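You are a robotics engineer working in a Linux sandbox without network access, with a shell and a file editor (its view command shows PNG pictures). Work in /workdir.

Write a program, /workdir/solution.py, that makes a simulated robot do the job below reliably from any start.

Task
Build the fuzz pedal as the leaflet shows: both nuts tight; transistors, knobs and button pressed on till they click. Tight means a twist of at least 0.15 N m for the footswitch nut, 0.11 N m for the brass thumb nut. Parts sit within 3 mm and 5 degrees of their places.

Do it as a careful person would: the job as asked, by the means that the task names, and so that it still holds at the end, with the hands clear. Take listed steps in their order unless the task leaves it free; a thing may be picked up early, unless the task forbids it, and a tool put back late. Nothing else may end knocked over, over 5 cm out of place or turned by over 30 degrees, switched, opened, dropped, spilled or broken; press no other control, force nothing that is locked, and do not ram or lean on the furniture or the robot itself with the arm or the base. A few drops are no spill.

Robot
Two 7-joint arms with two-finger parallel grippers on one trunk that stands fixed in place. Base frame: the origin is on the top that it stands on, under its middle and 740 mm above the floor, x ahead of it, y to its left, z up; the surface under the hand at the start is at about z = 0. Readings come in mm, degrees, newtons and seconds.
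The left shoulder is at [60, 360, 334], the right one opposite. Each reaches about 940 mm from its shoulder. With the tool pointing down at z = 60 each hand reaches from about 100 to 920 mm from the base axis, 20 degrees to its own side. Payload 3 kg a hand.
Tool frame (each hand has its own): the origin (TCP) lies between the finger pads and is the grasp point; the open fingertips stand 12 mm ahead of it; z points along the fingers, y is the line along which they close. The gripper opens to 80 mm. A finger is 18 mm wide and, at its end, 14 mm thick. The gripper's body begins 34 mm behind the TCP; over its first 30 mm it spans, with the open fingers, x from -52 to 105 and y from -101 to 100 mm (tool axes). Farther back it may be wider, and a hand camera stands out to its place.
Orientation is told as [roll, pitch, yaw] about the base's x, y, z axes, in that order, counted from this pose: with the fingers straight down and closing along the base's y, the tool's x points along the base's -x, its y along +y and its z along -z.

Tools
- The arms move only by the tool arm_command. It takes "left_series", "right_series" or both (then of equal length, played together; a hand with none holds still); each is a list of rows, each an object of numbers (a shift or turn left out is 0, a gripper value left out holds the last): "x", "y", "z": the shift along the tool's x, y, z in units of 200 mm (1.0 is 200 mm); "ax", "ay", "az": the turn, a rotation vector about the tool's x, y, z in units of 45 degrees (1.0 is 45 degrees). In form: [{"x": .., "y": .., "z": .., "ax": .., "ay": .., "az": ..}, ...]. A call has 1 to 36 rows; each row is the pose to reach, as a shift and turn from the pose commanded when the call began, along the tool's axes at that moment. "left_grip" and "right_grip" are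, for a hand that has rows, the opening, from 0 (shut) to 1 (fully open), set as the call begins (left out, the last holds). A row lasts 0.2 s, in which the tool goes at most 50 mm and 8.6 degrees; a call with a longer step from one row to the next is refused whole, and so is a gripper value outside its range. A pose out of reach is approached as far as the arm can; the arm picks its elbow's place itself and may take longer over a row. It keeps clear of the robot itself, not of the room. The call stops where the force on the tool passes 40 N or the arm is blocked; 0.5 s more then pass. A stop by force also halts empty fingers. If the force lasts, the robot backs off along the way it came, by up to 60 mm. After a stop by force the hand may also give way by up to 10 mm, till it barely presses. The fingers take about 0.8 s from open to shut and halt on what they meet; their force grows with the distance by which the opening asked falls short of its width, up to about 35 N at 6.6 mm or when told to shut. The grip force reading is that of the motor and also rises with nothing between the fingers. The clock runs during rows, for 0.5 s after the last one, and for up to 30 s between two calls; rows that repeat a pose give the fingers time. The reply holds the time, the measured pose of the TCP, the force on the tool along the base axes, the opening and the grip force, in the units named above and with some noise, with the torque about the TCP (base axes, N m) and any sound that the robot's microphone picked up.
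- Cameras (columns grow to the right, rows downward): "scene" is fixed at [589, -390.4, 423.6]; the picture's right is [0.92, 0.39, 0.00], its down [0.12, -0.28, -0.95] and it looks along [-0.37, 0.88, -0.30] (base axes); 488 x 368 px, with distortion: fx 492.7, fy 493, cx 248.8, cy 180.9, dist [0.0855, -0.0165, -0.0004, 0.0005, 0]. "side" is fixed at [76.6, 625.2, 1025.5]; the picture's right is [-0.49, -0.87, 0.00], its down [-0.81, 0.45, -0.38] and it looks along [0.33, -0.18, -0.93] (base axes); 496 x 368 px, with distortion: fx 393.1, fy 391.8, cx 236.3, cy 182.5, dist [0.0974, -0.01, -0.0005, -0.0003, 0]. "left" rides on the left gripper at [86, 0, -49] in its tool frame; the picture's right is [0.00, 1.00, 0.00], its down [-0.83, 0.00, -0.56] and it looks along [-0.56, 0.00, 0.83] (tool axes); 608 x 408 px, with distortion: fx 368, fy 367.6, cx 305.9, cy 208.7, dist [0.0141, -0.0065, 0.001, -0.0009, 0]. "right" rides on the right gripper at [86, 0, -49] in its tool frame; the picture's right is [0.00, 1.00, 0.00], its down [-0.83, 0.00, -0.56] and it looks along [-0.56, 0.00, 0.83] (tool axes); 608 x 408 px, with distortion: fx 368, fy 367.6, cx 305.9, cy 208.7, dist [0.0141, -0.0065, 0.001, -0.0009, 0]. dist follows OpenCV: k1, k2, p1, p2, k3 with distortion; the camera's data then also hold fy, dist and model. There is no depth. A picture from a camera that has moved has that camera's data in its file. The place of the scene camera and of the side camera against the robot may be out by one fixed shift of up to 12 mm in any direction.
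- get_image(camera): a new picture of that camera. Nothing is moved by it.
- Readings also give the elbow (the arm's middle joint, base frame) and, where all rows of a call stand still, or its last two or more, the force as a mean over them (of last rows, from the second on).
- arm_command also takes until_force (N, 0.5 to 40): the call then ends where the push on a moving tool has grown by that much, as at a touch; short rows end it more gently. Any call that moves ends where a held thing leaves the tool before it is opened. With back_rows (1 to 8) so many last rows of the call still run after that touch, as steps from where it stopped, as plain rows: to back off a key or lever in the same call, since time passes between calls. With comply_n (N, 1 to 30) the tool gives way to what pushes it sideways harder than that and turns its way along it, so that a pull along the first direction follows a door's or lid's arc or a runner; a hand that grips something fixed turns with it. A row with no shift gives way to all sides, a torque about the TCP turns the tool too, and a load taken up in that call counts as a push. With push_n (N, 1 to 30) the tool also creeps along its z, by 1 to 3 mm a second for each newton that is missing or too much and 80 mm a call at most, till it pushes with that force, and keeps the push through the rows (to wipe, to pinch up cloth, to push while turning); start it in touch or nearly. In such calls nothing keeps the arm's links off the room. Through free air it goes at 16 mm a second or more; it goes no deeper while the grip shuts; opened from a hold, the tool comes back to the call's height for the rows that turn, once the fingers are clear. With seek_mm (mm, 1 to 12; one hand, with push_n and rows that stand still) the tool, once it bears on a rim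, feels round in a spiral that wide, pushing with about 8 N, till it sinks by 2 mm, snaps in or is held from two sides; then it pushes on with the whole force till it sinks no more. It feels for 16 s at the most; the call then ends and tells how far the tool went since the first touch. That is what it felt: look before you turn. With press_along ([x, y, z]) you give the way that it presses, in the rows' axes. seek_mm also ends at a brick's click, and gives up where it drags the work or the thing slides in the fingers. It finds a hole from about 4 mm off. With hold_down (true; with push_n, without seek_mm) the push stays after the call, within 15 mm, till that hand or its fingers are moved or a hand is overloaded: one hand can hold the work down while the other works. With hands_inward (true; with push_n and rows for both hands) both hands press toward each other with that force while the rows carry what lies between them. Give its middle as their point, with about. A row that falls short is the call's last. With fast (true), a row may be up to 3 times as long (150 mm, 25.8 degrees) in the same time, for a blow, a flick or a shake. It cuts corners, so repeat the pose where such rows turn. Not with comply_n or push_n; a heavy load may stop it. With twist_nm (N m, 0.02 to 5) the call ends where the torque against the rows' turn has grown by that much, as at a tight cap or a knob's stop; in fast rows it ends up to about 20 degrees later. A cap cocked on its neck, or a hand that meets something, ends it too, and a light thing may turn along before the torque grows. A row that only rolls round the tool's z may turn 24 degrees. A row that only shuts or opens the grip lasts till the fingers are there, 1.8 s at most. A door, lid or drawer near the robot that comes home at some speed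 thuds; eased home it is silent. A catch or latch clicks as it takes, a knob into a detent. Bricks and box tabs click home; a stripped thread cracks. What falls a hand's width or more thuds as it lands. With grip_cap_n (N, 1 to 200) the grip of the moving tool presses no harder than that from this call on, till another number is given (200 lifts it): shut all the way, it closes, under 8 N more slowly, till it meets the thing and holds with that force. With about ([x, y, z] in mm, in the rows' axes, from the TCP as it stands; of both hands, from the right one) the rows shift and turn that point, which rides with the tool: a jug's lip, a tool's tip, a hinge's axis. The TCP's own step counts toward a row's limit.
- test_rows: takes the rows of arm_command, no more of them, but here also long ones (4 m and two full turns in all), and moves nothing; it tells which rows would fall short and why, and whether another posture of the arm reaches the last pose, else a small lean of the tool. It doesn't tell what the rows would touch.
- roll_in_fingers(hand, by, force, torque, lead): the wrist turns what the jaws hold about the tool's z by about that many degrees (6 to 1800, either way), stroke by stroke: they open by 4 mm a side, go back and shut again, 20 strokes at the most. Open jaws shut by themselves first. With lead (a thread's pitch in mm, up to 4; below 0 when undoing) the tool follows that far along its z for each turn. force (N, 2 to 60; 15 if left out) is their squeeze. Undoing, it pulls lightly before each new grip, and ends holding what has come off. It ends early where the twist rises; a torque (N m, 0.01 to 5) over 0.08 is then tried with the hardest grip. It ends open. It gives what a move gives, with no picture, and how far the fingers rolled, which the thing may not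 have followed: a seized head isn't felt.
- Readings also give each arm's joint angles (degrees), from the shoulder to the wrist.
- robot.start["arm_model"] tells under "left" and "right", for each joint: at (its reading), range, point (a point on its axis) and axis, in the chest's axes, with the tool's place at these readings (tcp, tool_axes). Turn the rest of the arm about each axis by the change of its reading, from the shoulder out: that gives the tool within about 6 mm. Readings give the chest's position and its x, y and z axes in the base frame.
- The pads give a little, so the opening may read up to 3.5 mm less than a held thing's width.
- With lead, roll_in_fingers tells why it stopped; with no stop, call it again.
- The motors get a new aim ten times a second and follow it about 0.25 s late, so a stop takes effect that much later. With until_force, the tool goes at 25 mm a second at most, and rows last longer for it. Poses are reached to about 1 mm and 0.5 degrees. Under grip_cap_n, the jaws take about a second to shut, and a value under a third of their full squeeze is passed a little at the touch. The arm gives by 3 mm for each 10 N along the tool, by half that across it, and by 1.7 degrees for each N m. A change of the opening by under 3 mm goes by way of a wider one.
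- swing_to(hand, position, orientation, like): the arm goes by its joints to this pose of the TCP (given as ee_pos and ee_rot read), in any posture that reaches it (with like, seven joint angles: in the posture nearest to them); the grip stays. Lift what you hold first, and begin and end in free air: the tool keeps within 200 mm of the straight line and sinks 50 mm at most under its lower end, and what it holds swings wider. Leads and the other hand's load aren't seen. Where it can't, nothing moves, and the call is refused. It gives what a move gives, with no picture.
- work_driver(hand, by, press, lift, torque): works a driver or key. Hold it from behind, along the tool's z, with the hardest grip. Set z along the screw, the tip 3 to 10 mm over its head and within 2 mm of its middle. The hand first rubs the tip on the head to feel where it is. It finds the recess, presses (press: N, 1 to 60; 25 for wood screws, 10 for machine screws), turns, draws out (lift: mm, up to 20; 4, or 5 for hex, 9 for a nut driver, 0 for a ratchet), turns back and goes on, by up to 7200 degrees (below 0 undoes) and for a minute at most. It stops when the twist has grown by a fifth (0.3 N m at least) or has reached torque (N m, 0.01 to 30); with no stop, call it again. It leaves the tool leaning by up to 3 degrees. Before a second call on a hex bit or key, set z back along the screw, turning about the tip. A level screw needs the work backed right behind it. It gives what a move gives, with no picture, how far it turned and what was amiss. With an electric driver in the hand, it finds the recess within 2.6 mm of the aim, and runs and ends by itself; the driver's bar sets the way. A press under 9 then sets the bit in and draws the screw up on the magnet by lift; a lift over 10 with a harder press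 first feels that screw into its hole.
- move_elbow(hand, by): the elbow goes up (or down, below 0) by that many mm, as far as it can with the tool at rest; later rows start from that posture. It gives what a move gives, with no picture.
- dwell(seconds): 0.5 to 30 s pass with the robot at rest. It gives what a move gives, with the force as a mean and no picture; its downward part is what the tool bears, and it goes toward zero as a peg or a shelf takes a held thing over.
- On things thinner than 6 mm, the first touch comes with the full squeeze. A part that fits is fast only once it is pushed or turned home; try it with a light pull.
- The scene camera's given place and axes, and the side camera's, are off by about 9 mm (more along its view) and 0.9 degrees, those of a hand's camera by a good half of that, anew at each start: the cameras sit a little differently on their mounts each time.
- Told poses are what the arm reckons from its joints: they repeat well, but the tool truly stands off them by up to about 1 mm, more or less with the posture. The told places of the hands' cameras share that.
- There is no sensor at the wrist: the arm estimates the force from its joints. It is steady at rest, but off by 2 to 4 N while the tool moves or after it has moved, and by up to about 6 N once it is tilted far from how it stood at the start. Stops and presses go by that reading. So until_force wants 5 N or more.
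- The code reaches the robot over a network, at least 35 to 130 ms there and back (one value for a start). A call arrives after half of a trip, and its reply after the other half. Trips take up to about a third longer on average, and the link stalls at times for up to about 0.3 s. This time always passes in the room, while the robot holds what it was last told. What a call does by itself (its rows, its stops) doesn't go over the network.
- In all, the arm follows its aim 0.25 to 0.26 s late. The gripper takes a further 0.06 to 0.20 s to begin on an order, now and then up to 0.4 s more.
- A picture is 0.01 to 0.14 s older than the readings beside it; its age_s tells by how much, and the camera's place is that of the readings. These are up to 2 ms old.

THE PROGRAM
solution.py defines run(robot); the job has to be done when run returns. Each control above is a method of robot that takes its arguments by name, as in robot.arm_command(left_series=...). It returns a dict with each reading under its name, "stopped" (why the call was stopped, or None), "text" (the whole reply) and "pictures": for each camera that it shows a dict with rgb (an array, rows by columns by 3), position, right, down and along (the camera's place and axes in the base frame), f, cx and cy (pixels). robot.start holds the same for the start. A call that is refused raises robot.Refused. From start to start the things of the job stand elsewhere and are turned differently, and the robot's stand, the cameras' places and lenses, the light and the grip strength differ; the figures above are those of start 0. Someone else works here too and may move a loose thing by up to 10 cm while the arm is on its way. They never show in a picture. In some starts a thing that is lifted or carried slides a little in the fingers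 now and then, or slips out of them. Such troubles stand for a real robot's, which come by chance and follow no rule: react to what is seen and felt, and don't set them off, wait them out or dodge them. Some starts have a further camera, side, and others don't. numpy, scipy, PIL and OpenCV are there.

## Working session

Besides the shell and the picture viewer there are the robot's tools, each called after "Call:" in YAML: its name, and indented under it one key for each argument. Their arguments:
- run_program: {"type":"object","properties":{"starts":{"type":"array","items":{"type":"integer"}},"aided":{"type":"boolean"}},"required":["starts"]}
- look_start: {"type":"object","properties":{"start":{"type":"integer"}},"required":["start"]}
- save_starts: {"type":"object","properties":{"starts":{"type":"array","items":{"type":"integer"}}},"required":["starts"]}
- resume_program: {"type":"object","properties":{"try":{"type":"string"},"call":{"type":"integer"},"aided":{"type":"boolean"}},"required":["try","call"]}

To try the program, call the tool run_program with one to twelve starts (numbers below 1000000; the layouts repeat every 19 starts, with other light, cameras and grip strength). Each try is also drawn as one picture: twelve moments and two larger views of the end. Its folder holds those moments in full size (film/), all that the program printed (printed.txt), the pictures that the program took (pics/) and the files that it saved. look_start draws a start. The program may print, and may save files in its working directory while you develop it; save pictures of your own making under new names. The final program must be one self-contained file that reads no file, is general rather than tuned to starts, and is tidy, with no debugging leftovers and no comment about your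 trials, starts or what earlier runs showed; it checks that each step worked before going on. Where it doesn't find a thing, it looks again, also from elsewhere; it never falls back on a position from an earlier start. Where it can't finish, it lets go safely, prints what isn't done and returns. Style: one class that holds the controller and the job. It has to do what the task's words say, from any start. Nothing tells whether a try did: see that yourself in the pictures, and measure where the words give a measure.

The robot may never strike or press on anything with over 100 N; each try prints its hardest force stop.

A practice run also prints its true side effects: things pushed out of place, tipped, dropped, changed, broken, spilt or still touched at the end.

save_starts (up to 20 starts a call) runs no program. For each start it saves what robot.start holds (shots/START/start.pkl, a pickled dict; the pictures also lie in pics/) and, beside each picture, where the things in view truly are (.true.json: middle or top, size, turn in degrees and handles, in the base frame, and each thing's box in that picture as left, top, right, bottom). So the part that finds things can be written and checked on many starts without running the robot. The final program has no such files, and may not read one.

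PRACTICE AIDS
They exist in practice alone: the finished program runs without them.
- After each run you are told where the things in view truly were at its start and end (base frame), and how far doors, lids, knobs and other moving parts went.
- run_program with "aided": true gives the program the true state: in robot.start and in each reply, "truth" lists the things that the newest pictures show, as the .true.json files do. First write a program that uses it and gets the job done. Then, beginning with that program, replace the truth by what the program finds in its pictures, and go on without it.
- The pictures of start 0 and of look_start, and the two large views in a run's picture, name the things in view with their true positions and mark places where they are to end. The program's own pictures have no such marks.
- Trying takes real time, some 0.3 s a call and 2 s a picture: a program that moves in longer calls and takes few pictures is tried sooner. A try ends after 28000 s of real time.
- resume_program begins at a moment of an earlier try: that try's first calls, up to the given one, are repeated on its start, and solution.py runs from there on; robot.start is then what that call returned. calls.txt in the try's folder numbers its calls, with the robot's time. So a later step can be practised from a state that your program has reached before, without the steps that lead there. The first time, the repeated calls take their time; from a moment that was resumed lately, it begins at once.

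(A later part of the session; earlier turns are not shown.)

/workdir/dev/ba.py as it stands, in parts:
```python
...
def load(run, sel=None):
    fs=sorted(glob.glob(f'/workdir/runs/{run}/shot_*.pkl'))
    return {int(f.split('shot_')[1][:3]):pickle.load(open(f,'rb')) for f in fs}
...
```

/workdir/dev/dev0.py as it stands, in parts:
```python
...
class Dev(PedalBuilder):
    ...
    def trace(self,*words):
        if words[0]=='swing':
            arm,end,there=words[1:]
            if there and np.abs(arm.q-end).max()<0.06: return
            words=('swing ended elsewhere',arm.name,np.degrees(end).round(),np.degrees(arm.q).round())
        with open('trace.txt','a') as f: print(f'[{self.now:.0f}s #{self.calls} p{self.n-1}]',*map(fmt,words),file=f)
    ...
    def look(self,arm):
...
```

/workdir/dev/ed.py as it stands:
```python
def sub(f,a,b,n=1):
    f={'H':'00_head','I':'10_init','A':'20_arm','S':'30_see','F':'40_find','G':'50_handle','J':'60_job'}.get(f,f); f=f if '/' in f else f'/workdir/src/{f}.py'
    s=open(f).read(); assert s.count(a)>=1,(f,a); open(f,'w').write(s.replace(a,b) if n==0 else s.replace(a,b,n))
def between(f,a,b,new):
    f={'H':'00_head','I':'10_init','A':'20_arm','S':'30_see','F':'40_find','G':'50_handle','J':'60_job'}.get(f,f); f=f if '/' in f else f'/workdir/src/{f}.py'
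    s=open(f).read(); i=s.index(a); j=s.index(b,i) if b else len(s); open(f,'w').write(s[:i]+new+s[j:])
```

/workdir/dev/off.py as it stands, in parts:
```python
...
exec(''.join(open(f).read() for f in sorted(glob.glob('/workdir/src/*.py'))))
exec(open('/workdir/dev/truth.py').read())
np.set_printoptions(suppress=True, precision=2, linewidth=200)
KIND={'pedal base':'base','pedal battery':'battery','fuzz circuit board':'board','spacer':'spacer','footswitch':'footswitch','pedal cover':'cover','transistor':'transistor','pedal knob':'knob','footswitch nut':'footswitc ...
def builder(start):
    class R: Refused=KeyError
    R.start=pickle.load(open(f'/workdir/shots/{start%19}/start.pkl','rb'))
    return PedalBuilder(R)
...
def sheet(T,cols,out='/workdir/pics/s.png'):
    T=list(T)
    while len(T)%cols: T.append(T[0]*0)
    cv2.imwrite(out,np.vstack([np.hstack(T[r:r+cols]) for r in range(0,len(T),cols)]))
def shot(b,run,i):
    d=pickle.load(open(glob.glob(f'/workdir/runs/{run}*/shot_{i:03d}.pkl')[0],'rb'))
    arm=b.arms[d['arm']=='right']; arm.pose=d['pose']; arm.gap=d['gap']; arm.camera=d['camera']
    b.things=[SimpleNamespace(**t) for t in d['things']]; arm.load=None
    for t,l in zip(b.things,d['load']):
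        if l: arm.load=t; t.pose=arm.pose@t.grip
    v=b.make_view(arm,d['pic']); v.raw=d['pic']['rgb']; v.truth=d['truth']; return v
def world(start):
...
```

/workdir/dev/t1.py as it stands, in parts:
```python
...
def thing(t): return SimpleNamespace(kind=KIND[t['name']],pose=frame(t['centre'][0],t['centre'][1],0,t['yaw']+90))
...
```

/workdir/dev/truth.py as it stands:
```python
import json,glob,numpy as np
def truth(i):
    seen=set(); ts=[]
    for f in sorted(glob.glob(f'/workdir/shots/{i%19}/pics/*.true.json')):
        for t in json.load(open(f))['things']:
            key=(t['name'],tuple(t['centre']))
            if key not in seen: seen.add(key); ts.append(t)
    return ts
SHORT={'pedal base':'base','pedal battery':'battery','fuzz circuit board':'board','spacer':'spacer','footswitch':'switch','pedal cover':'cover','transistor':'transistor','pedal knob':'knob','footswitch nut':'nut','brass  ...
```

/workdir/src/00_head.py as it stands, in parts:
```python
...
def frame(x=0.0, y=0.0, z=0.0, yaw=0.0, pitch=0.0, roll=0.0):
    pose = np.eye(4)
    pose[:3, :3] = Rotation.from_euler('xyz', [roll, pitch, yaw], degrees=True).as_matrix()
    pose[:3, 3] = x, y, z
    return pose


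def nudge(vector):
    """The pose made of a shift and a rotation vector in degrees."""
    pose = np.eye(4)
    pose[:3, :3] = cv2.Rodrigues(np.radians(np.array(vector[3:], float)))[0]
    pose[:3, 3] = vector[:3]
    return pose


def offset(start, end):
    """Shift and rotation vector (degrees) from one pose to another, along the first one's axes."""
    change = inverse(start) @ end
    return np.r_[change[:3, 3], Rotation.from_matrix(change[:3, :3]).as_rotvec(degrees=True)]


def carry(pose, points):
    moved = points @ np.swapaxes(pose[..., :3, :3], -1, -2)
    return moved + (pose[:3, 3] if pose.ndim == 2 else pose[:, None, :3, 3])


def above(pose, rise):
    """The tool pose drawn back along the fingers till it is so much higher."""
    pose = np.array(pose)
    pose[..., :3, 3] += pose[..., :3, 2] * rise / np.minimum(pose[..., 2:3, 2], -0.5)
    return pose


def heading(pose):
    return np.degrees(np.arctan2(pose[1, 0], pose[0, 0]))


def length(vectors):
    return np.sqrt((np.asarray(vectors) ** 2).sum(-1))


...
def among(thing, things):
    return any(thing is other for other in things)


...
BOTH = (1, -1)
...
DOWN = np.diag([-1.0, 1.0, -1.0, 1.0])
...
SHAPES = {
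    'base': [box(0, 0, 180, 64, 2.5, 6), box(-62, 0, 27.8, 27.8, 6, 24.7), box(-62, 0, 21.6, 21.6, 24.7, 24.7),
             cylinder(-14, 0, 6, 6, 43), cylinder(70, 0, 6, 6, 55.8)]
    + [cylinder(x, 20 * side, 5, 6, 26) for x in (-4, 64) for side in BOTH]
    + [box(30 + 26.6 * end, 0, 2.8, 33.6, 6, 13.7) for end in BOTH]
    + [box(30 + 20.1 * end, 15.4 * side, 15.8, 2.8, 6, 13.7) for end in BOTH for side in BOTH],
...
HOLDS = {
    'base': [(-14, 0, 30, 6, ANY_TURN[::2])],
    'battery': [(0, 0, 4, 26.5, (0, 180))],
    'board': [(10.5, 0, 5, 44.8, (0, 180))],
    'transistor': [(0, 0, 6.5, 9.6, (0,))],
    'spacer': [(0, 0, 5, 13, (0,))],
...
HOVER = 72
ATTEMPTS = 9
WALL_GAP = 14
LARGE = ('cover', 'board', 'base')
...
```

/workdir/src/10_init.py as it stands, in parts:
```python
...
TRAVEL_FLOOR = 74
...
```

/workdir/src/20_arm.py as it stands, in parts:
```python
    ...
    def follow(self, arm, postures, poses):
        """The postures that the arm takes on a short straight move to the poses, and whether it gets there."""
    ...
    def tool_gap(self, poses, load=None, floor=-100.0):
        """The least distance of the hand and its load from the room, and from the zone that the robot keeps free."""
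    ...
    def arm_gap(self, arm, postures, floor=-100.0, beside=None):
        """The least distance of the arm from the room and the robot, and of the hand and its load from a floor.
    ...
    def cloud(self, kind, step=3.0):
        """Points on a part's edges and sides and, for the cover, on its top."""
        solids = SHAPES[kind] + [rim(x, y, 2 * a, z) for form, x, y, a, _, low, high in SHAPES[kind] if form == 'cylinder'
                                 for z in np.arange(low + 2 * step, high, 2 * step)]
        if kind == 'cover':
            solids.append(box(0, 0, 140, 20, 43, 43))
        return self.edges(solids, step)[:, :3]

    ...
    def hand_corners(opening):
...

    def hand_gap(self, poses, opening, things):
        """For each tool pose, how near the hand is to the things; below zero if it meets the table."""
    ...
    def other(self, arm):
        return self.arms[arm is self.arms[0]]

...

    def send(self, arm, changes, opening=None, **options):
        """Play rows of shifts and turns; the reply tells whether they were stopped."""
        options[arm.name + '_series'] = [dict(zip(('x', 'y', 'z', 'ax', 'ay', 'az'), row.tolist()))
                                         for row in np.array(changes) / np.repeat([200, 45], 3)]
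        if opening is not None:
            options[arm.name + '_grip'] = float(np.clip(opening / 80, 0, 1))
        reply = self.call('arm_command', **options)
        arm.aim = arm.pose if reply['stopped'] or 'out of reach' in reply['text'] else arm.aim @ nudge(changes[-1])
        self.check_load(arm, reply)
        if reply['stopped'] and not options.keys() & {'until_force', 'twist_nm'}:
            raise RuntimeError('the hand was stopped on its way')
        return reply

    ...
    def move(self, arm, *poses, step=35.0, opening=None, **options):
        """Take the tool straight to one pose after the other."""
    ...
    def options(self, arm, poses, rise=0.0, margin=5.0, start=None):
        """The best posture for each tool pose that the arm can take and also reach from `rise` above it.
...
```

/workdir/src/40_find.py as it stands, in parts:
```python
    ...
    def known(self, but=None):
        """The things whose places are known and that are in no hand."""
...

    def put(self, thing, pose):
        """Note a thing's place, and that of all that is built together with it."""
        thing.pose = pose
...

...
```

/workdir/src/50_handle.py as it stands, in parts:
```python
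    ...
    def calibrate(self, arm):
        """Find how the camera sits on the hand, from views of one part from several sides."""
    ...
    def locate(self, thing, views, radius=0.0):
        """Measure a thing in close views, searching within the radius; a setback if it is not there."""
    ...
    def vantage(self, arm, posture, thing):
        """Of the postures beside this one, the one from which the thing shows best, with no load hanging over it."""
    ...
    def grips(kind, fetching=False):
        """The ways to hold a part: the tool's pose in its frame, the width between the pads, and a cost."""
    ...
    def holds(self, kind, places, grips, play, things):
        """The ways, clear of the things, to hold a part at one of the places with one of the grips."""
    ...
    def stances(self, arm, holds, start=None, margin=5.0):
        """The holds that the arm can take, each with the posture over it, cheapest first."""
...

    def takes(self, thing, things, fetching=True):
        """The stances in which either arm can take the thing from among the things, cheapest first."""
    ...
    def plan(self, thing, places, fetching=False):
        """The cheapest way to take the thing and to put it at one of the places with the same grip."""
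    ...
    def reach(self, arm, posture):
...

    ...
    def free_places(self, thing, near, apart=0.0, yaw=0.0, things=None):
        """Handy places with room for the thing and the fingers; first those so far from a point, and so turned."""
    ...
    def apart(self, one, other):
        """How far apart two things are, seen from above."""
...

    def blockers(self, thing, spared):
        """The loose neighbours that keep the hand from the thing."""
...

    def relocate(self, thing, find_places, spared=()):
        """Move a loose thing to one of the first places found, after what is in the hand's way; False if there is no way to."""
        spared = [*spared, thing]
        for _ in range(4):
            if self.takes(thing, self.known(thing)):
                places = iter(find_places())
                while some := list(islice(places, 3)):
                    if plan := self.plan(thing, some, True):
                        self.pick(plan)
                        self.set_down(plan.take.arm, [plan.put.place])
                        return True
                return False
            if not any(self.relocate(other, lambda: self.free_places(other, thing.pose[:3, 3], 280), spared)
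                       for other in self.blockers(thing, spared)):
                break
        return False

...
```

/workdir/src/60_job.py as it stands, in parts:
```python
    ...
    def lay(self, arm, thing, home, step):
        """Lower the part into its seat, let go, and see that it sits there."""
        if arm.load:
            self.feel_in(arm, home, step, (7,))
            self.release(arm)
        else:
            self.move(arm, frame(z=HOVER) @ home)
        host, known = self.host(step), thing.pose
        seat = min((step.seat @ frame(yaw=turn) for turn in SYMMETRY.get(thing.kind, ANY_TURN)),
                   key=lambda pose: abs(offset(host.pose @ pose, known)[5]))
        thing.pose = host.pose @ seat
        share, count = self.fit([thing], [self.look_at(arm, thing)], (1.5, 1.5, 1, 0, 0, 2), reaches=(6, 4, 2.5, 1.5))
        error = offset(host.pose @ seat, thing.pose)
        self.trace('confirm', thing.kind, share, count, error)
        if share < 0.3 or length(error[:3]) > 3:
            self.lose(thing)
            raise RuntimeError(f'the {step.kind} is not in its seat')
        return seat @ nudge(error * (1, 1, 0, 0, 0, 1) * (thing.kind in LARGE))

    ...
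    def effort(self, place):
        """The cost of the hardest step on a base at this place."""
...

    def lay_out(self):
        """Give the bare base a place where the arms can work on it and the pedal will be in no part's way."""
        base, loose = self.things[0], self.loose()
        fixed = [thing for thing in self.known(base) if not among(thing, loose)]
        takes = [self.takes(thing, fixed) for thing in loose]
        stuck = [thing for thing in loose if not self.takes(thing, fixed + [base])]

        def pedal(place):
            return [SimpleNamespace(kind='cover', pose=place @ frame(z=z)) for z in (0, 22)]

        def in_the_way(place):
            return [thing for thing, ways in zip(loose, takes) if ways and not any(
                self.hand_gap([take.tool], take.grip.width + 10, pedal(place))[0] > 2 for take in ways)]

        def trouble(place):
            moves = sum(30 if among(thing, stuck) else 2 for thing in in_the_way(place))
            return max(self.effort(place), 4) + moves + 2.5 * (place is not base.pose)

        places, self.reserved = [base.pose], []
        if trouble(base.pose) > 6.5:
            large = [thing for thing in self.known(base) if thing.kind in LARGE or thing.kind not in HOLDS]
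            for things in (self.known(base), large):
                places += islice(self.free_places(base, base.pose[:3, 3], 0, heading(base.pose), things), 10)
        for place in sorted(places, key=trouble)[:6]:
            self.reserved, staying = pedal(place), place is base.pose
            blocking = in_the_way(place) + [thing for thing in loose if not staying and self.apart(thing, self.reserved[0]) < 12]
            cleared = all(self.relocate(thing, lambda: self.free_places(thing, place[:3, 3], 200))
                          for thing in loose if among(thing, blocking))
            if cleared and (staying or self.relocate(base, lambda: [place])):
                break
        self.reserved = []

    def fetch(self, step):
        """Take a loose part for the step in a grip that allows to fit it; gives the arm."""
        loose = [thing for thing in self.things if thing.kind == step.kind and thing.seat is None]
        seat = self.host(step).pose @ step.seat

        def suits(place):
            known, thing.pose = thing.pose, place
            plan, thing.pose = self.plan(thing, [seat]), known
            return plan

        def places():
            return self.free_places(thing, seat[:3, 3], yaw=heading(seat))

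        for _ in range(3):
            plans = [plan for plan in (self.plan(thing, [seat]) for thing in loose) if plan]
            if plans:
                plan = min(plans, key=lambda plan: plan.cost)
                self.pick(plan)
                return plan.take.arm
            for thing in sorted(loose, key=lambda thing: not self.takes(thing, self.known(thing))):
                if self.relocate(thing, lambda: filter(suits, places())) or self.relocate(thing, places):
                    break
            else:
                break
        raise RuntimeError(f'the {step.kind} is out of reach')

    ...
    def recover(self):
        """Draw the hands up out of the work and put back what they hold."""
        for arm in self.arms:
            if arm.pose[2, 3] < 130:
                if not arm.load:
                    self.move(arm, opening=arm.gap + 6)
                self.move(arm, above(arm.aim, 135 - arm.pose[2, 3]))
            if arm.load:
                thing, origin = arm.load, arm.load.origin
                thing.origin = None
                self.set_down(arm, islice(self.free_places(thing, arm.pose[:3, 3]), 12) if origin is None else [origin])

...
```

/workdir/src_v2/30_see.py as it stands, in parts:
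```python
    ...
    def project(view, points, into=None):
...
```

```bash
cd /workdir; cat > /tmp/p1.py <<'EOF'
import sys; sys.path.insert(0,'/workdir/dev')
from ed import *
sub('A','''    def send(self, arm, changes, opening=None, **options):
        """Play rows of shifts and turns; the reply tells whether they were stopped."""
''','''    def foresee(self, arm, changes):
        """A setback if the arm, which picks its own posture on a straight move, would then touch something."""
        postures = [arm.q]
        for change in changes:
            postures.append(self.follow(arm, postures[-1], arm.aim @ nudge(change))[0][0])
        gaps = self.arm_gap(arm, postures, beside=self.other(arm).q)
        if gaps.min() < min(-10, gaps[0] - 3):
            self.trace('foreseen', gaps, np.degrees(arm.q).round())
            arm.refused.append(arm.q)
            raise RuntimeError('the arm has no room for a move')

    def send(self, arm, changes, opening=None, **options):
        """Play rows of shifts and turns; the reply tells whether they were stopped."""
        self.foresee(arm, changes)
''')
between('J','''            if arm.pose[2, 3] < 130:''','''            if arm.load:
                thing, origin''','''            lowest = carry(arm.pose, self.hand_corners(arm.gap))[:, 2].min()
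            if arm.load:
                lowest = min(lowest, carry(arm.pose @ arm.load.grip, self.cloud(arm.load.kind))[:, 2].min())
            if lowest < TRAVEL_FLOOR - 4:
                if not arm.load:
                    self.move(arm, opening=arm.gap + 6)
                self.move(arm, above(arm.aim, TRAVEL_FLOOR - lowest))
''')
sub('H','WALL_GAP = 14','WALL_GAP = 12')
EOF
python3 /tmp/p1.py; grep -E "SHOTS" runs/048*/trace.txt | cut -c1-100; cat > dev/t28.py <<'EOF'
exec(open('/workdir/dev/off.py').read())
T=[]
for run,i0,kind in (('048_start100',41,'transistor'),('048_start107',33,'transistor'),('048_start107',60,'knob'),('048_start100',115,'button'),('048_start98',78,'spacer')):
    b=builder(int(run.split('start')[1]))
    for i in range(i0,i0+3):
        v=shot(b,run,i); c=[t for t in v.truth if KIND.get(t['name'])==kind and t['tilt']>10]
        p=b.project(v,np.array([min(c,key=lambda t:length(t['centre']-v.tool[:3,3]))['centre']]))[0] if c else (300,200)
        T.append(cv2.resize(cv2.getRectSubPix(v.raw[...,::-1].copy(),(70,70),(float(p[0]),float(p[1]))),None,fx=3,fy=3,interpolation=cv2.INTER_CUBIC))
sheet(T,6)
EOF
python3 dev/t28.py
```

```text
runs/048_start100/trace.txt:[209s #123 p43] SHOTS transistor 90 41
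runs/048_start100/trace.txt:[295s #197 p64] SHOTS footswitch 90 62
runs/048_start100/trace.txt:[568s #397 p117] SHOTS button 180 115
runs/048_start107/trace.txt:[156s #99 p35] SHOTS transistor 90 33
runs/048_start107/trace.txt:[262s #189 p62] SHOTS knob 90 60
runs/048_start98/trace.txt:[390s #283 p80] SHOTS spacer 90 78
```

View /workdir/pics/s.png

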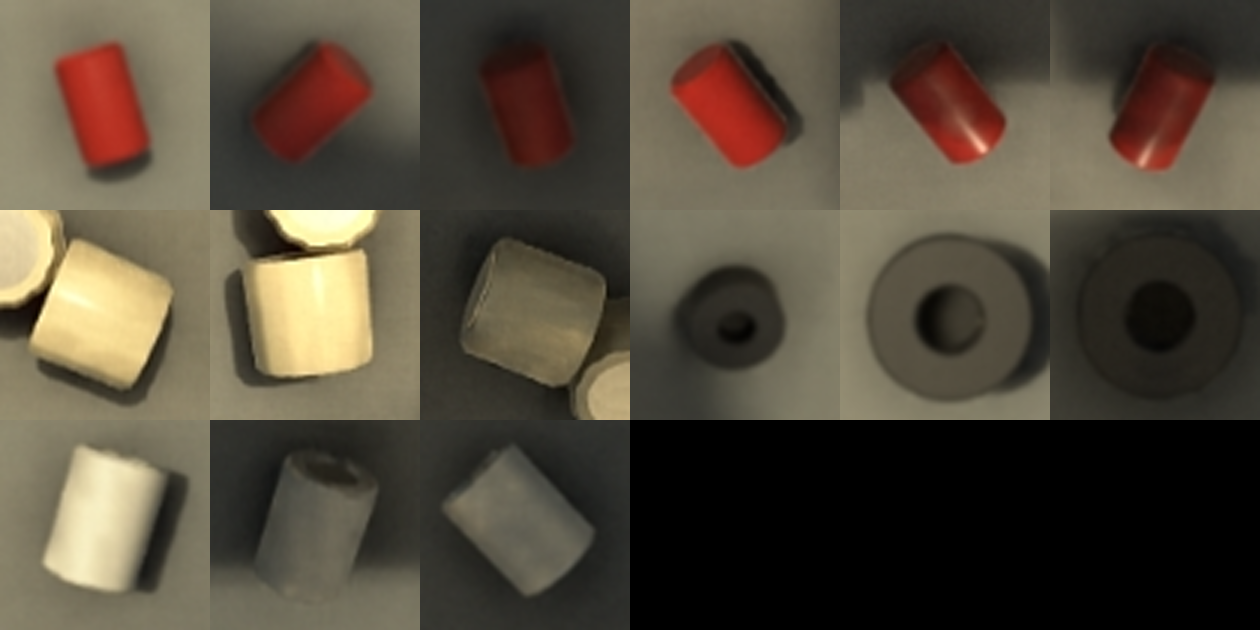

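```bash
cd /workdir; cat dev/t5.py dev/all5.sh
```

```text
exec(open('/workdir/dev/off.py').read())
class Mock(PedalBuilder):
    def trace(self,*w):
        if w[0]=='SETBACK': self.out.append(f'\n   SETBACK {w[1]}\n  ')
    def travel(self,arm,goal):
        o=self.other(arm); o.q=o.parked
        p=self.route(arm,goal)
        if p is None: self.out.append('NOWAY'); arm.refused.append(goal); return False
        if arm.load:
            tr=self.links(arm,np.vstack([np.linspace(a,b,12) for a,b in zip(p,p[1:])]))[:,7]
            tilt=np.degrees(np.arccos((tr@arm.load.grip)[:,2,2].min())); z=(tr@arm.load.grip)[:,2,3].max()
            if tilt>15 or z>200: self.out.append(f'(tilt{tilt:.0f} z{z:.0f})')
        arm.q=goal; arm.pose=arm.aim=self.links(arm,goal)[0,7]; return True
    def pick(self,plan):
        t,arm=plan.thing,plan.take.arm; self.put(t,plan.take.place); self.reach(arm,self.vantage(arm,plan.take.posture,t)); arm.q=plan.take.posture
        t.grip=inverse(plan.take.grip.pose); t.origin=t.pose; arm.load=t; arm.gap=t.width=plan.take.grip.width; self.last=plan
    def set_down(self,arm,places):
        s=self.placings(arm,places)
        if not s: raise RuntimeError('no placing')
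        self.reach(arm,s[0].posture); t,arm.load=arm.load,None; g=self.last.take.grip.pose
        self.out.append(f'\n   shift {t.kind} {t.pose[:2,3].round()} {heading(t.pose):.0f} -> {s[0].place[:2,3].round()} {heading(s[0].place):.0f} {arm.name} c{self.last.cost:.0f} lean {np.degrees(np.arccos(-g[2,2])):.0f} at {g[:3,3].round()}\n  '); self.put(t,s[0].place)
    def find_missing(self): pass
    def recover(self):
        for a in self.arms:
            if a.load: t,a.load=a.load,None; self.put(t,t.origin)
    def do_step(self,step):
        if step is STEPS[0]: self.lay_out()
        arm=self.fetch(step); t=arm.load; host=self.host(step); S=self.placings(arm,[host.pose@step.seat])
        if not S: raise RuntimeError('no stance')
        ex=''
        if step.way=='screw':
            S=sorted(S[:8],key=lambda e:e.cost-np.ptp(self.roll_room(arm,e.posture,e.tool))/40); ex=f'/{np.ptp(self.roll_room(arm,S[0].posture,S[0].tool))}'
        self.reach(arm,self.vantage(arm,S[0].posture,host)); v=self.blank(arm); v.tool=arm.pose; n=len(self.outline(v,host)[0])
        arm.q=S[0].posture; arm.load=None; t.seat=host.seat@step.seat; self.put(host,host.pose); self.out.append(f'{arm.name[0]}{self.last.cost:.0f}{ex}'+(f'[see{n}]' if n<80 else ''))
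for s in map(int,sys.argv[1:]) if sys.argv[1:] else range(19):
    b=world(s); b.__class__=Mock; b.out=[]; t0=time.time()
    for a in b.arms: a.q=a.parked
    for step in STEPS:
        if not [t for t in b.things if t.kind==step.kind and t.seat is None]: b.out.append('MISSING'); continue
        for a in b.arms: a.refused.clear()
        ATTEMPTS=2
        if b.persist(b.do_step,step):
            t=[t for t in b.things if t.kind==step.kind and t.seat is None][0]; b.out.append(f'FAILED {t.pose[:2,3]}'); t.seat=b.host(step).seat@step.seat; b.put(b.things[0],b.things[0].pose)
    print(s,*b.out,f'({time.time()-t0:.0f}s)',flush=True)
cd /workdir; export OMP_NUM_THREADS=1 OPENBLAS_NUM_THREADS=1; echo ${@:-$(seq 0 18)} | xargs -n1 -P2 sh -c 'timeout 280 python3 dev/t5.py $0 > /tmp/m_$0.txt 2>&1'; for s in ${@:-$(seq 0 18)}; do cat /tmp/m_$s.txt; done | python3 -c "
import sys,re
s=sys.stdin.read(); s=re.sub(r'\s*\n\s+',' | ',s); s=re.sub(r' +',' ',s).replace('[ ','[').replace('. ',' ').replace('.]',']'); s=re.sub(r' lean (\d+) at \[(\S+) \S+ \S+\]',r' L\1',s); s=re.sub(r'\] -?\d+ ',']',s); print(s.replace('| |','|').replace('shift ','').replace('right ','R').replace('left ','L').replace('footswitch','fs').replace('transistor','tr'))"
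```

```bash
cd /workdir; time bash dev/all5.sh
```

```text
0 | base [224 680]-> [170 688]Lc6 L0 | l4 | board [267 398]-> [290 598]Lc9 L40 | l5 (tilt4 z258) l5 | tr [296 226]-> [365 628]Lc6 L20 | l5 l4 l3 | fs [213 314]-> [350 613]Lc11 L40 | l4 l7 l4/280 l5/190 | knob [212 530]-> [320 643]Lc6 L40 | l3 | knob [261 510]-> [335 613]Lc5 L40 | l4 | button [171 532]-> [320 688]Lc6 L40 | l5 (54s)
1 | knob [204 282]-> [365 -32]Rc9 L0 | r3 r2 r3 r3 r3 | spacer [97 52]-> [380 103]Rc7 L34 | r1 | fs [495 -82]-> [200 103]Rc3 L0 | r2 r6 r3/280 (tilt29 z218) | fs nut [494 486]-> [260 88]Lc7 L18 | r4/140 r2 (tilt1 z223) r5 (tilt2 z232) r3 (27s)
2 | knob [183 267]-> [350 23]Rc7 L34 | battery [438 264]-> [200 98]Rc5 L0 | r2 | board [319 403]-> [425 68]Rc5 L20 | r3 | tr [209 416]-> [380 98]Rc7 L34 | r3 | tr [496 196]-> [275 263]Rc5 L18 | r3 r2 r3 r3 | cover [459 393]-> [320 353]Rc13 L18 | r5 (tilt2 z221) l9/250 | fs nut [444 525]-> [245 83]Lc3 L0 | r4/280 r2 | knob [135 436]-> [350 98]Lc32 L55 | r3 | button [349 531]-> [245 83]Lc5 L0 | r3 (39s)
3 | button [195 306]-> [365 -2]Rc9 L34 | battery [435 274]-> [320 118]Rc3 L0 | r3 r4 r3 | tr [473 194]-> [335 298]Rc4 L18 | r3 r2 r2 r5 | cover [378 411]-> [320 358]Rc6 L18 | r6 r3/280 r2/280 | knob [248 457]-> [305 118]Rc7 L34 | r2 | knob [97 189]-> [245 118]Rc5 L18 | r2 r2 (36s)
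4 r7 r5 r3 r3 r2 | spacer [195 294]-> [395 163]Rc6 L34 | r2 r2 r8 | thumb nut [251 396]-> [395 163]Rc4 L18 | r2/280 (tilt1 z221) r3/280 r2 r2 r2 (33s)
5 r4 r3 r2 l5 l2 l3 l2 r7 r5/280 | fs nut [199 395]-> [350 43]Rc7 L34 | r3/120 r2 l6 r3 (29s)
6 l4 l2 r4 | tr [499 -97]-> [410 43]Rc5 L18 | r3 r2 r2 r2 r6 r3/230 | fs nut [98 219]-> [320 73]Rc7 L34 | r3/280 l4 l3 r3 (31s)
7 r5 r2 r3 r3 r2 r4 r2 r6 r3/130 | fs nut [89 228]-> [335 58]Rc10 L34 | r3/280 r2 | knob [175 314]-> [410 73]Rc14 L34 | r2 l6 (29s)
8 | base [266 181]-> [320 148]Rc4 L0 | r2 r2 r3 r3 r2 r2 l5 r9 r3/280 | fs nut [141 195]-> [320 -2]Rc2 L0 | r2/280 r2 | knob [116 245]-> [410 118]Rc16 L34 | r2 l6 (49s)
9 | spacer [191 178]-> [395 73]Rc2 L0 | tr [231 86]-> [350 13]Rc1 L0 | thumb nut [238 218]-> [320 -47]Rc2 L0 | (tilt74 z172) | base [362 454]-> [215 163]Rc8 L40 | r2 r3 r3 r7 r1 r2 r4 r6 r3/130 | fs nut [217 359]-> [305 133]Rc5 L18 | r2/280 r2 | knob [69 172]-> [305 133]Rc4 L20 | r2 r2 (46s)
10 | base [188 167]-> [185 163]Rc3 L0 | r3 r4 r3 r4 r2 r2 r2 r6 | thumb nut [404 458]-> [335 148]Lc5 L0 | r4/280 r5/140 r2 | knob [494 389]-> [290 88]Lc6 L0 | r3 | button [412 377]-> [215 13]Rc3 L18 | r3 (47s)
11 r5 r2 r3 | tr [41 68]-> [320 103]Rc7 L34 | r3 r4 | spacer [164 294]-> [245 88]Lc23 L55 | r3 r3 r5 (tilt9 z224) | thumb nut [442 469]-> [305 88]Lc5 L0 | r4/280 (tilt41 z195) | fs nut [318 487]-> [380 283]Lc9 L34 | r4/280 r3 | knob [484 127]-> [335 103]Rc4 L18 | r2 | button [209 374]-> [320 283]Rc5 L18 | r2 (33s)
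12 r4 r3 r3 r3 r2 r2 r2 r6 | thumb nut [300 414]-> [395 118]Rc3 L18 | r2/280 (tilt29 z186) | fs nut [370 487]-> [275 103]Lc8 L18 | r4/280 r2 r3 | button [168 347]-> [260 103]Lc31 L55 | r3 (31s)
13 (tilt37 z263) | battery [168 268]-> [245 -2]Rc20 L18 | r3 r2 r3 r3 r3 r3 r2 r6 r3/260 r3/260 r2 l5 (tilt16 z102) | button [328 401]-> [305 268]Rc5 L18 | r2 (33s)
14 | button [496 230]-> [365 -32]Rc6 L18 | r3 | board [174 58]-> [275 28]Rc2 L0 | r3 r3 r3 r2 | spacer [142 212]-> [410 88]Rc3 L18 | r2 r3 r5 (tilt11 z226) | thumb nut [567 449]-> [410 88]Lc12 L0 | l3/260 l7/280 NOWAY | SETBACK the arm found no way | (tilt16 z224) l4 | knob [194 446]-> [395 88]Lc15 L40 | l3 r3 (34s)
15 r5 | board [185 264]-> [365 103]Rc5 L0 | r5 r3 r4 r2 r2 r3 r6 r2/280 r2/280 r2 | knob [233 418]-> [380 268]Rc5 L18 | r2 | button [384 455]-> [230 103]Lc6 L0 | r3 (37s)
16 | base [122 129]-> [170 118]Rc5 L0 | r3 r3 r3 r4 r2 r3 | fs [166 5]-> [245 163]Rc3 L0 | r3 | SETBACK the cover is out of reach | SETBACK the cover is out of reach | FAILED [359 478] l7/280 r5/130 r2 (tilt8 z223) l8 r4 (31s)
17 (tilt26 z102) | battery [111 216]-> [350 128]Rc10 L18 | r2 | board [148 551]-> [305 143]Lc22 L55 | r5 r3 | SETBACK the tr is out of reach | SETBACK the tr is out of reach | FAILED [157 294] r2 r3 | fs [410 362]-> [290 158]Rc4 L18 | r2 r6 l9/260 (tilt55 z213) | fs nut [161 409]-> [290 143]Lc20 L55 | r4/140 | knob [266 539]-> [320 158]Lc8 L20 | r3 | knob [256 465]-> [335 158]Rc6 L34 | r2 | button [435 434]-> [305 158]Lc7 L0 | r3 (37s)
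18 | base [461 733]-> [350 718]Lc4 L0 | battery [350 322]-> [350 583]Lc4 L20 | l4 | board [180 375]-> [365 613]Lc18 L55 | l4 | tr [187 265]-> [365 643]Lc11 L40 | l4 | tr [264 483]-> [365 643]Lc6 L40 | l3 l4 | spacer [268 323]-> [380 583]Lc7 L40 | l3 l5 | cover [140 627]-> [305 568]Lc7 L40 | l9 l6/270 | fs nut [282 364]-> [215 643]Lc7 L40 | l4/280 l2 l3 l3 (44s)

real	6m11.082s
user	11m28.041s
sys	0m13.235s
```

```bash
cd /workdir; cat > /tmp/q.py <<'EOF'
exec(open('/workdir/dev/off.py').read())
for s,kind,at in ((17,'transistor',(157,294)),(16,'cover',(359,478))):
    b=world(s); t=min(b.things,key=lambda t:length(t.pose[:2,3]-at))
    print(s,t.kind,heading(t.pose),[(o.kind,o.pose[:2,3].round().tolist(),round(heading(o.pose)),round(b.apart(t,o))) for o in b.known(t) if b.apart(t,o)<110])
    for a in b.arms: a.q=a.parked
    T=b.takes(t,[]); print(' free takes',len(T),[(k.arm.name,round(k.cost),round(np.degrees(np.arccos(-k.tool[2,2]))),round(heading(k.tool))) for k in T[:8]])
    H=b.holds(t.kind,[t.pose],b.grips(t.kind,True),10,[]); g=b.tool_gap(np.array([h.tool for h in H])); 
    print(' best tool gaps',[(round(g[i]),round(np.degrees(np.arccos(-H[i].tool[2,2]))),round(heading(H[i].tool))) for i in np.argsort(-g)[:10]])
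    print(' blockers',[o.kind for o in b.blockers(t,[t])], b.wall, b.leaflet[:2,3])
EOF
python3 /tmp/q.py
```

```text
17 transistor 130.0 [('base', [289.0, 242.0], 9, 47), ('battery', [111.0, 216.0], 168, 68), ('cover', [291.0, 356.0], 5, 53), ('footswitch nut', [161.0, 409.0], 24, 99)]
 free takes 44 [('right', 12, 55, 145), ('right', 12, 55, 145), ('left', 13, 55, 145), ('right', 13, 55, 160), ('left', 13, 55, 145), ('right', 13, 55, 160), ('right', 14, 55, 130), ('right', 14, 55, 145)]
 best tool gaps [(15, 55, 145), (15, 55, 145), (13, 55, 160), (13, 55, 160), (13, 55, 130), (13, 55, 130), (11, 55, 145), (11, 55, 145), (11, 55, 175), (11, 55, 175)]
 blockers [] 648 [473.5 270. ]
16 cover -3.0000000000000004 [('knob', [428.0, 351.0], -31, 87), ('thumb nut', [421.0, 408.0], 26, 32)]
 free takes 0 []
 best tool gaps [(-29, 55, 177), (-29, 55, 177), (-30, 55, 177), (-30, 40, 177), (-30, 55, 177), (-30, 34, -3), (-30, 34, -3), (-30, 34, -3), (-31, 40, 177), (-31, 34, -3)]
 blockers [] 548 [516.5  52. ]
```

Call:
look_start:
  start: 16

```text
t: 0.0
left_ee_pos: [328.1, 428.7, 348.1]
left_ee_rot: [0.0, 0.0, 0.0]
left_force: [0.0, 0.0, 0.0]
left_wrist_torque: [0.0, 0.0, 0.0]
left_finger_gap: 80.1
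left_grip_force: 0.1
left_joint angles: [-3.5, -53.6, -9.3, 160.0, -7.8, 73.3, -6.8]
left_elbow: [-147.2, 361.0, 586.9]
right_ee_pos: [599.3, 2.3, 320.4]
right_ee_rot: [0.0, 0.0, 0.0]
right_force: [0.0, 0.0, 0.0]
right_wrist_torque: [0.0, 0.0, 0.0]
right_finger_gap: 80.1
right_grip_force: 0.0
right_joint angles: [29.5, 18.3, 5.0, 95.8, -1.7, 66.0, 34.9]
right_elbow: [211.3, -266.1, 608.1]
chest position: [0.1, -0.2, 334.2]
chest axes: [[1.0, 0.0004, 0.0], [-0.0004, 1.0, 0.0], [0.0, 0.0, 1.0]]
pictures: runs/051_start16/pics/000_scene.png, runs/051_start16/pics/000_right.png, runs/051_start16/pics/000_left.png, runs/051_start16/pics/000_side.png
```

View /workdir/runs/051_start16/pics/000_scene.png

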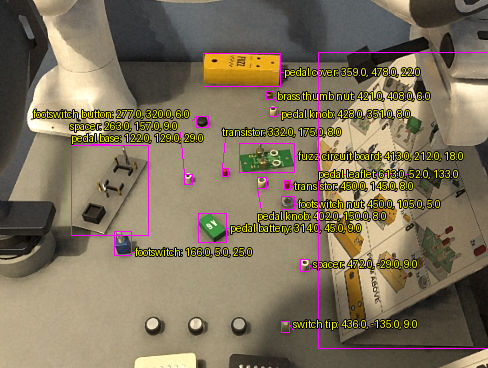

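```bash
cd /workdir; cat > /tmp/q.py <<'EOF'
src=open('/workdir/dev/t5.py').read().split('for s in map')[0]; exec(src)
class M2(Mock):
    def relocate(self,thing,f,spared=()):
        print('  '*len(spared),'relocate',thing.kind,thing.pose[:2,3].round(),'takes',len(self.takes(thing,self.known(thing)))); r=super().relocate(thing,f,spared); print('  '*len(spared),'->',r,thing.pose[:2,3].round()); return r
b=world(17); b.__class__=M2; b.out=[]
for a in b.arms: a.q=a.parked
t=min(b.things,key=lambda t:length(t.pose[:2,3]-(157,294))); base=b.things[0]
print(len(b.takes(t,[base])),[(o.kind,len(b.takes(t,[o]))) for o in b.known(t) if b.apart(t,o)<150])
b.lay_out(); print(*b.out)
EOF
python3 /tmp/q.py
```

```text
0 [('base', 0), ('battery', 28), ('cover', 8), ('footswitch nut', 44)]
 relocate transistor [157. 294.] takes 0
 -> False [157. 294.]
 relocate transistor [157. 294.] takes 0
 -> False [157. 294.]
 relocate transistor [157. 294.] takes 0
 -> False [157. 294.]
 relocate transistor [157. 294.] takes 0
 -> False [157. 294.]
 relocate transistor [157. 294.] takes 0
 -> False [157. 294.]
 relocate transistor [157. 294.] takes 0
 -> False [157. 294.]
```

```bash
cd /workdir; cat > /tmp/p1.py <<'EOF'
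import sys; sys.path.insert(0,'/workdir/dev')
from ed import *
between('J','    def lay_out(self)','    def fetch(','''    def lay_out(self):
        """Give the bare base a place where the arms can work on it and the pedal will be in no part's way."""
        base, loose = self.things[0], self.loose()
        takes = [self.takes(thing, [other for other in self.known(base) if not among(other, loose)]) for thing in loose]

        def pedal(place):
            return [SimpleNamespace(kind='cover', pose=place @ frame(z=z)) for z in (0, 22)]

        def hindered(things):
            return [thing for thing, ways in zip(loose, takes) if ways and not any(
                self.hand_gap([take.tool], take.grip.width + 10, things)[0] > 2 for take in ways)]

        def trouble(place):
            lost = sum(among(thing, stuck) for thing in hindered([SimpleNamespace(kind='base', pose=place)]))
            return max(self.effort(place), 4) + 2 * len(hindered(pedal(place))) + 30 * lost + 2.5 * (place is not base.pose)

        def clear(thing):
            return self.relocate(thing, lambda: self.free_places(thing, place[:3, 3], 200))

        stuck, places, self.reserved = hindered([base]), [base.pose], []
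        if trouble(base.pose) > 6.5:
            large = [thing for thing in self.known(base) if thing.kind in LARGE or thing.kind not in HOLDS]
            for things in (self.known(base), large):
                places += islice(self.free_places(base, base.pose[:3, 3], 0, heading(base.pose), things), 10)
        for place in sorted(places, key=trouble)[:6]:
            self.reserved, staying = pedal(place), place is base.pose
            blocking = hindered(self.reserved) + [thing for thing in loose if not staying and self.apart(thing, self.reserved[0]) < 12]
            if (all(clear(thing) for thing in loose if among(thing, blocking) and not among(thing, stuck))
                    and (staying or self.relocate(base, lambda: [place]))):
                for thing in stuck:
                    clear(thing)
                break
        self.reserved = []

''')
sub('G','''    def relocate(self, thing, find_places, spared=()):''','''    def rakes(self, thing):
        """The ways to draw a long part sideways with the fingers set behind it, each with the pose at which it ends."""
        _, _, _, a, b, _, top = SHAPES[thing.kind][0]
        staying = [other for other in self.known(thing) if not among(other, self.loose())]
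        for side in BOTH:
            ends = (thing.pose @ frame(0, -side * far) for far in (60, 85, 110))
            end = next((end for end in ends if self.takes(SimpleNamespace(kind=thing.kind, pose=end), staying)), None)
            grips = [SimpleNamespace(pose=frame(0, side * (b + behind), max(top, 22), -90 * side) @ DOWN @ frame(pitch=lean),
                                     width=min(a, 60), cost=behind / 10 - lean / 20)
                     for behind in range(10, 26, 3) for lean in (0, -18, -34, -42)]
            holds = [] if end is None else self.holds(thing.kind, [thing.pose], grips, 0, staying + [thing])
            yield from ((stance, end) for arm in self.arms for stance in self.stances(arm, holds))

    def rake(self, thing, spared):
        """Draw a long part away from what keeps the hand from gripping it; False if there is no way to."""
        for stance, end in sorted(self.rakes(thing), key=lambda each: each[0].cost)[:1]:
            arm, grip, pull = stance.arm, stance.grip.pose, end[:3, 3] - thing.pose[:3, 3]
            self.reserved += [SimpleNamespace(kind=thing.kind, pose=frame(*pull * share) @ thing.pose) for share in (0.5, 1.2)]
            tools = [frame(*pull * share) @ stance.tool for share in np.linspace(0, 1.2, 7)]
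            cleared = all(self.relocate(other, lambda: self.free_places(other, end[:3, 3], 280), spared)
                          for other in self.loose() if other is not thing and (
                              min(self.apart(other, zone) for zone in self.reserved[-2:]) < 15
                              or self.hand_gap(tools, stance.grip.width, [other]).min() < 3))
            del self.reserved[-2:]
            if cleared:
                self.come_over(stance, thing, stance.grip.width)
                self.move(arm, frame(*pull * (1 + 6 / length(pull))) @ arm.aim, step=5, until_force=15)
                self.put(thing, frame(*pull * (1 - 6 / length(pull) * 0)) @ thing.pose)
                self.move(arm, above(arm.aim, HOVER))
                return True
        return False

    def relocate(self, thing, find_places, spared=()):''')
EOF
echo
```

```text
(no output)
```

```bash
cd /workdir; python3 - <<'EOF'
s=open('/tmp/p1.py').read()
s=s[:s.index("sub('G','''    def relocate")]
s+='''sub('G',"""    def relocate(self, thing, find_places, spared=()):""",\'\'\'    def rakes(self, thing, things):
        """The stances with the fingers behind a long side of the thing, from which it can be drawn into reach."""
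        _, _, _, _, half, _, top = SHAPES[thing.kind][0]
        grips = [SimpleNamespace(pose=frame(0, side * (half + behind), max(top, 15), -90 * side) @ DOWN @ frame(pitch=lean),
                                 pull=frame(0, -side * RAKE), width=30, cost=behind / 10 - lean / 20)
                 for side in BOTH if self.takes(SimpleNamespace(kind=thing.kind, pose=thing.pose @ frame(0, -side * RAKE)), things)
                 for behind in range(2, 24, 3) for lean in (0, -18, -34, -42)]
        holds = self.holds(thing.kind, [thing.pose], grips, 10, things + [thing])
        return sorted((stance for arm in self.arms for stance in self.stances(arm, holds)), key=lambda stance: stance.cost)

    def rake(self, thing, spared):
        """Draw a long part away from what keeps the hand from gripping it; False if there is no way to."""
        staying = [other for other in self.known(thing) if not among(other, self.loose())]
        for stance in self.rakes(thing, staying)[:1] if thing.kind in LONG else ():
            places = [thing.pose @ nudge(offset(np.eye(4), stance.grip.pull) * share) for share in np.linspace(0, 1.2, 7)]
            lane, reserved = [SimpleNamespace(kind=thing.kind, pose=place) for place in places], self.reserved
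            self.reserved = reserved + lane
            cleared = all(self.relocate(other, lambda: self.free_places(other, places[-1][:3, 3], 280), spared)
                          for other in self.loose() if other is not thing and (
                              min(self.apart(other, each) for each in lane) < 15
                              or self.hand_gap(np.array(places) @ stance.grip.pose, 40, [other]).min() < 3))
            self.reserved = reserved
            if cleared:
                self.come_to(thing, stance)
                self.put(thing, thing.pose @ stance.grip.pull)
                self.move(stance.arm, thing.pose @ stance.grip.pose, step=5, until_force=15)
                self.move(stance.arm, above(stance.arm.aim, HOVER))
                return True
        return False

    def relocate(self, thing, find_places, spared=()):\'\'\')
sub('G',"""                       for other in self.blockers(thing, spared)):
""","""                       for other in self.blockers(thing, spared)) and not self.rake(thing, spared):
""")
between('G','    def pick(self, plan):',"        self.move(arm, opening=0)\\n        self.trace('gripped'",\'\'\'    def come_to(self, thing, stance):
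        """Look at the thing from close by and lower the open fingers beside it."""
        arm, grip, opening = stance.arm, stance.grip.pose, stance.grip.width + 10
        if not arm.calibrated:
            self.calibrate(arm)
        self.put(thing, stance.place)
        self.reach(arm, self.vantage(arm, stance.posture, thing))
        views = [self.look(arm)]
        self.locate(thing, views, 12)
        if self.hand_gap([thing.pose @ grip], opening, self.known(thing))[0] < 0.2:
            raise RuntimeError(f'there is no room for this grip on the {thing.kind}')
        clear = carry(thing.pose, self.cloud(thing.kind))[:, 2].max() + 20 - (thing.pose @ grip)[2, 3]
        self.move(arm, above(thing.pose @ grip, HOVER), above(thing.pose @ grip, clear), opening=opening)
        self.locate(thing, views + [self.look(arm)])
        self.move(arm, above(thing.pose @ grip, clear - 2), thing.pose @ grip, until_force=10)
        if length(offset(thing.pose @ grip, arm.pose)[:3]) > 2.5:
            arm.refused.append(stance.posture)
            raise RuntimeError(f'the fingers met something on the way to the {thing.kind}')

    def pick(self, plan):
        """Take the thing, see how it sits in the fingers and lift it."""
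        thing, arm, grip, width = plan.thing, plan.take.arm, plan.take.grip.pose, plan.take.grip.width
        self.trace('pick', thing.kind, arm.name, plan.cost, offset(np.eye(4), grip))
        self.come_to(thing, plan.take)
\'\'\')
sub('H',"LARGE = (","RAKE = 75\\nLONG = ('cover', 'board', 'battery')\\nLARGE = (")
'''
open('/tmp/p1.py','w').write(s)
EOF
python3 /tmp/p1.py; python3 - <<'EOF'
s=open('/workdir/dev/t5.py').read()
s=s.replace("    def find_missing(self): pass","""    def come_to(self,t,st):
        self.reach(st.arm,self.vantage(st.arm,st.posture,t)); st.arm.q=st.posture; st.arm.aim=st.tool; self.out.append(f'RAKE {t.kind} {st.arm.name} c{st.cost:.0f} {offset(np.eye(4),st.grip.pose).round()} lean {np.degrees(np.arccos(-st.tool[2,2])):.0f}')
    def move(self,*a,**k): pass
    def find_missing(self): pass""")
open('/workdir/dev/t5.py','w').write(s)
EOF
bash dev/all5.sh 16 17
```

```text
16 | base [122 129]-> [170 118]Rc5 L0 | r3 r3 r3 r4 r2 r3 | fs [166 5]-> [245 163]Rc3 L0 | r3 | SETBACK the cover is out of reach | SETBACK the cover is out of reach | FAILED [359 478] l7/280 r5/130 r2 (tilt8 z223) l8 r4 (36s)
17 | base [289 242]-> [275 188]Rc4 L0 | cover [291 356]-> [335 368]Rc3 L0 | tr [157 294]-> [215 23]Rc19 L55 | (tilt23 z102) | battery [111 216]-> [365 113]Rc9 L18 | r2 (tilt25 z172) | board [148 551]-> [395 98]Lc23 L55 | r7 r3 r3 r2 r2 | fs [410 362]-> [335 98]Rc4 L18 | r2 r6 | thumb nut [374 437]-> [365 188]Lc5 L20 | r4/280 (tilt55 z268) | fs nut [161 409]-> [335 98]Lc22 L55 | r4/280 | knob [266 539]-> [365 188]Lc8 L20 | r4 | knob [256 465]-> [350 128]Rc7 L34 | r2 l17 (53s)
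```

```bash
cd /workdir; cat > /tmp/q.py <<'EOF'
exec(open('/workdir/dev/off.py').read())
b=world(16); t=[t for t in b.things if t.kind=='cover'][0]
for a in b.arms: a.q=a.parked
for side in BOTH: print(side,len(b.takes(SimpleNamespace(kind='cover',pose=t.pose@frame(0,-side*RAKE)),[])))
for lean in (0,-18,-34,-42,-48,40,55):
  for z in (43,38,30):
    row=[]
    for behind in range(-6,24,3):
        tool=t.pose@frame(0,28+behind,z,-90 if lean<=0 else 90)@DOWN@frame(pitch=lean)
        g=min(b.hand_gap([above(tool,r)],40,[t])[0] for r in (0,10,25))
        if g>.7: row.append((behind,round(g,1),round(b.tool_gap(tool[None])[0]),len(b.options(b.arms[0],[tool],HOVER)),len(b.options(b.arms[1],[tool],HOVER)),tool[:3,2].round(2).tolist())); break
    print(lean,z,row)
EOF
python3 /tmp/q.py
```

```text
1 54
-1 0
0 43 [(12, np.float64(3.0), -88, 0, 0, [0.0, 0.0, -1.0])]
0 38 [(12, np.float64(3.0), -88, 0, 0, [0.0, 0.0, -1.0])]
0 30 [(12, np.float64(1.0), -88, 0, 0, [0.0, 0.0, -1.0])]
-18 43 [(12, np.float64(2.4), -105, 0, 0, [-0.02, -0.31, -0.95])]
-18 38 [(9, np.float64(1.1), -102, 0, 0, [-0.02, -0.31, -0.95])]
-18 30 [(9, np.float64(1.6), -102, 0, 0, [-0.02, -0.31, -0.95])]
-34 43 [(12, np.float64(0.9), -112, 0, 0, [-0.03, -0.56, -0.83])]
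-34 38 [(9, np.float64(1.3), -109, 0, 0, [-0.03, -0.56, -0.83])]
-34 30 [(3, np.float64(0.8), -103, 0, 0, [-0.03, -0.56, -0.83])]
-42 43 [(15, np.float64(2.1), -115, 0, 0, [-0.04, -0.67, -0.74])]
-42 38 [(9, np.float64(1.0), -109, 0, 0, [-0.04, -0.67, -0.74])]
-42 30 [(3, np.float64(1.9), -103, 0, 0, [-0.04, -0.67, -0.74])]
-48 43 [(15, np.float64(1.0), -114, 0, 0, [-0.04, -0.74, -0.67])]
-48 38 []
-48 30 []
40 43 [(15, np.float64(2.5), -85, 0, 0, [-0.03, -0.64, -0.77])]
40 38 [(9, np.float64(1.1), -79, 0, 0, [-0.03, -0.64, -0.77])]
40 30 [(3, np.float64(1.7), -73, 0, 0, [-0.03, -0.64, -0.77])]
55 43 [(18, np.float64(3.0), -109, 0, 0, [-0.04, -0.82, -0.57])]
55 38 [(12, np.float64(2.0), -103, 0, 0, [-0.04, -0.82, -0.57])]
55 30 [(0, np.float64(1.6), -91, 0, 0, [-0.04, -0.82, -0.57])]
```

```bash
cd /workdir; sed -i 's/-90 if lean<=0 else 90/90 if lean<=0 else -90/; s/for z in (43,38,30)/for z in (47,43,38)/; s/range(-6,24,3)/range(-6,34,2)/' /tmp/q.py; python3 /tmp/q.py | sed 's/np.float64//' | cut -c1-60
```

```text
1 54
-1 0
0 47 [(10, (1.0), -26, 0, 0, [0.0, 0.0, -1.0])]
0 43 [(10, (1.0), -26, 0, 0, [0.0, 0.0, -1.0])]
0 38 [(10, (1.0), -26, 0, 0, [0.0, 0.0, -1.0])]
-18 47 [(10, (1.7), -5, 0, 0, [0.02, 0.31, -0.95])]
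-18 43 [(12, (2.4), -7, 0, 0, [0.02, 0.31, -0.95])]
-18 38 [(12, (0.9), -7, 0, 0, [0.02, 0.31, -0.95])]
-34 47 [(10, (1.5), 13, 0, 0, [0.03, 0.56, -0.83])]
-34 43 [(12, (0.9), 11, 0, 0, [0.03, 0.56, -0.83])]
-34 38 []
-42 47 [(10, (1.1), 23, 0, 0, [0.04, 0.67, -0.74])]
-42 43 []
-42 38 []
-48 47 []
-48 43 []
-48 38 []
40 47 [(10, (1.2), -18, 0, 0, [0.03, 0.64, -0.77])]
40 43 [(14, (1.0), -22, 0, 0, [0.03, 0.64, -0.77])]
40 38 [(26, (0.8), -34, 0, 0, [0.03, 0.64, -0.77])]
55 47 []
55 43 []
55 38 []
```

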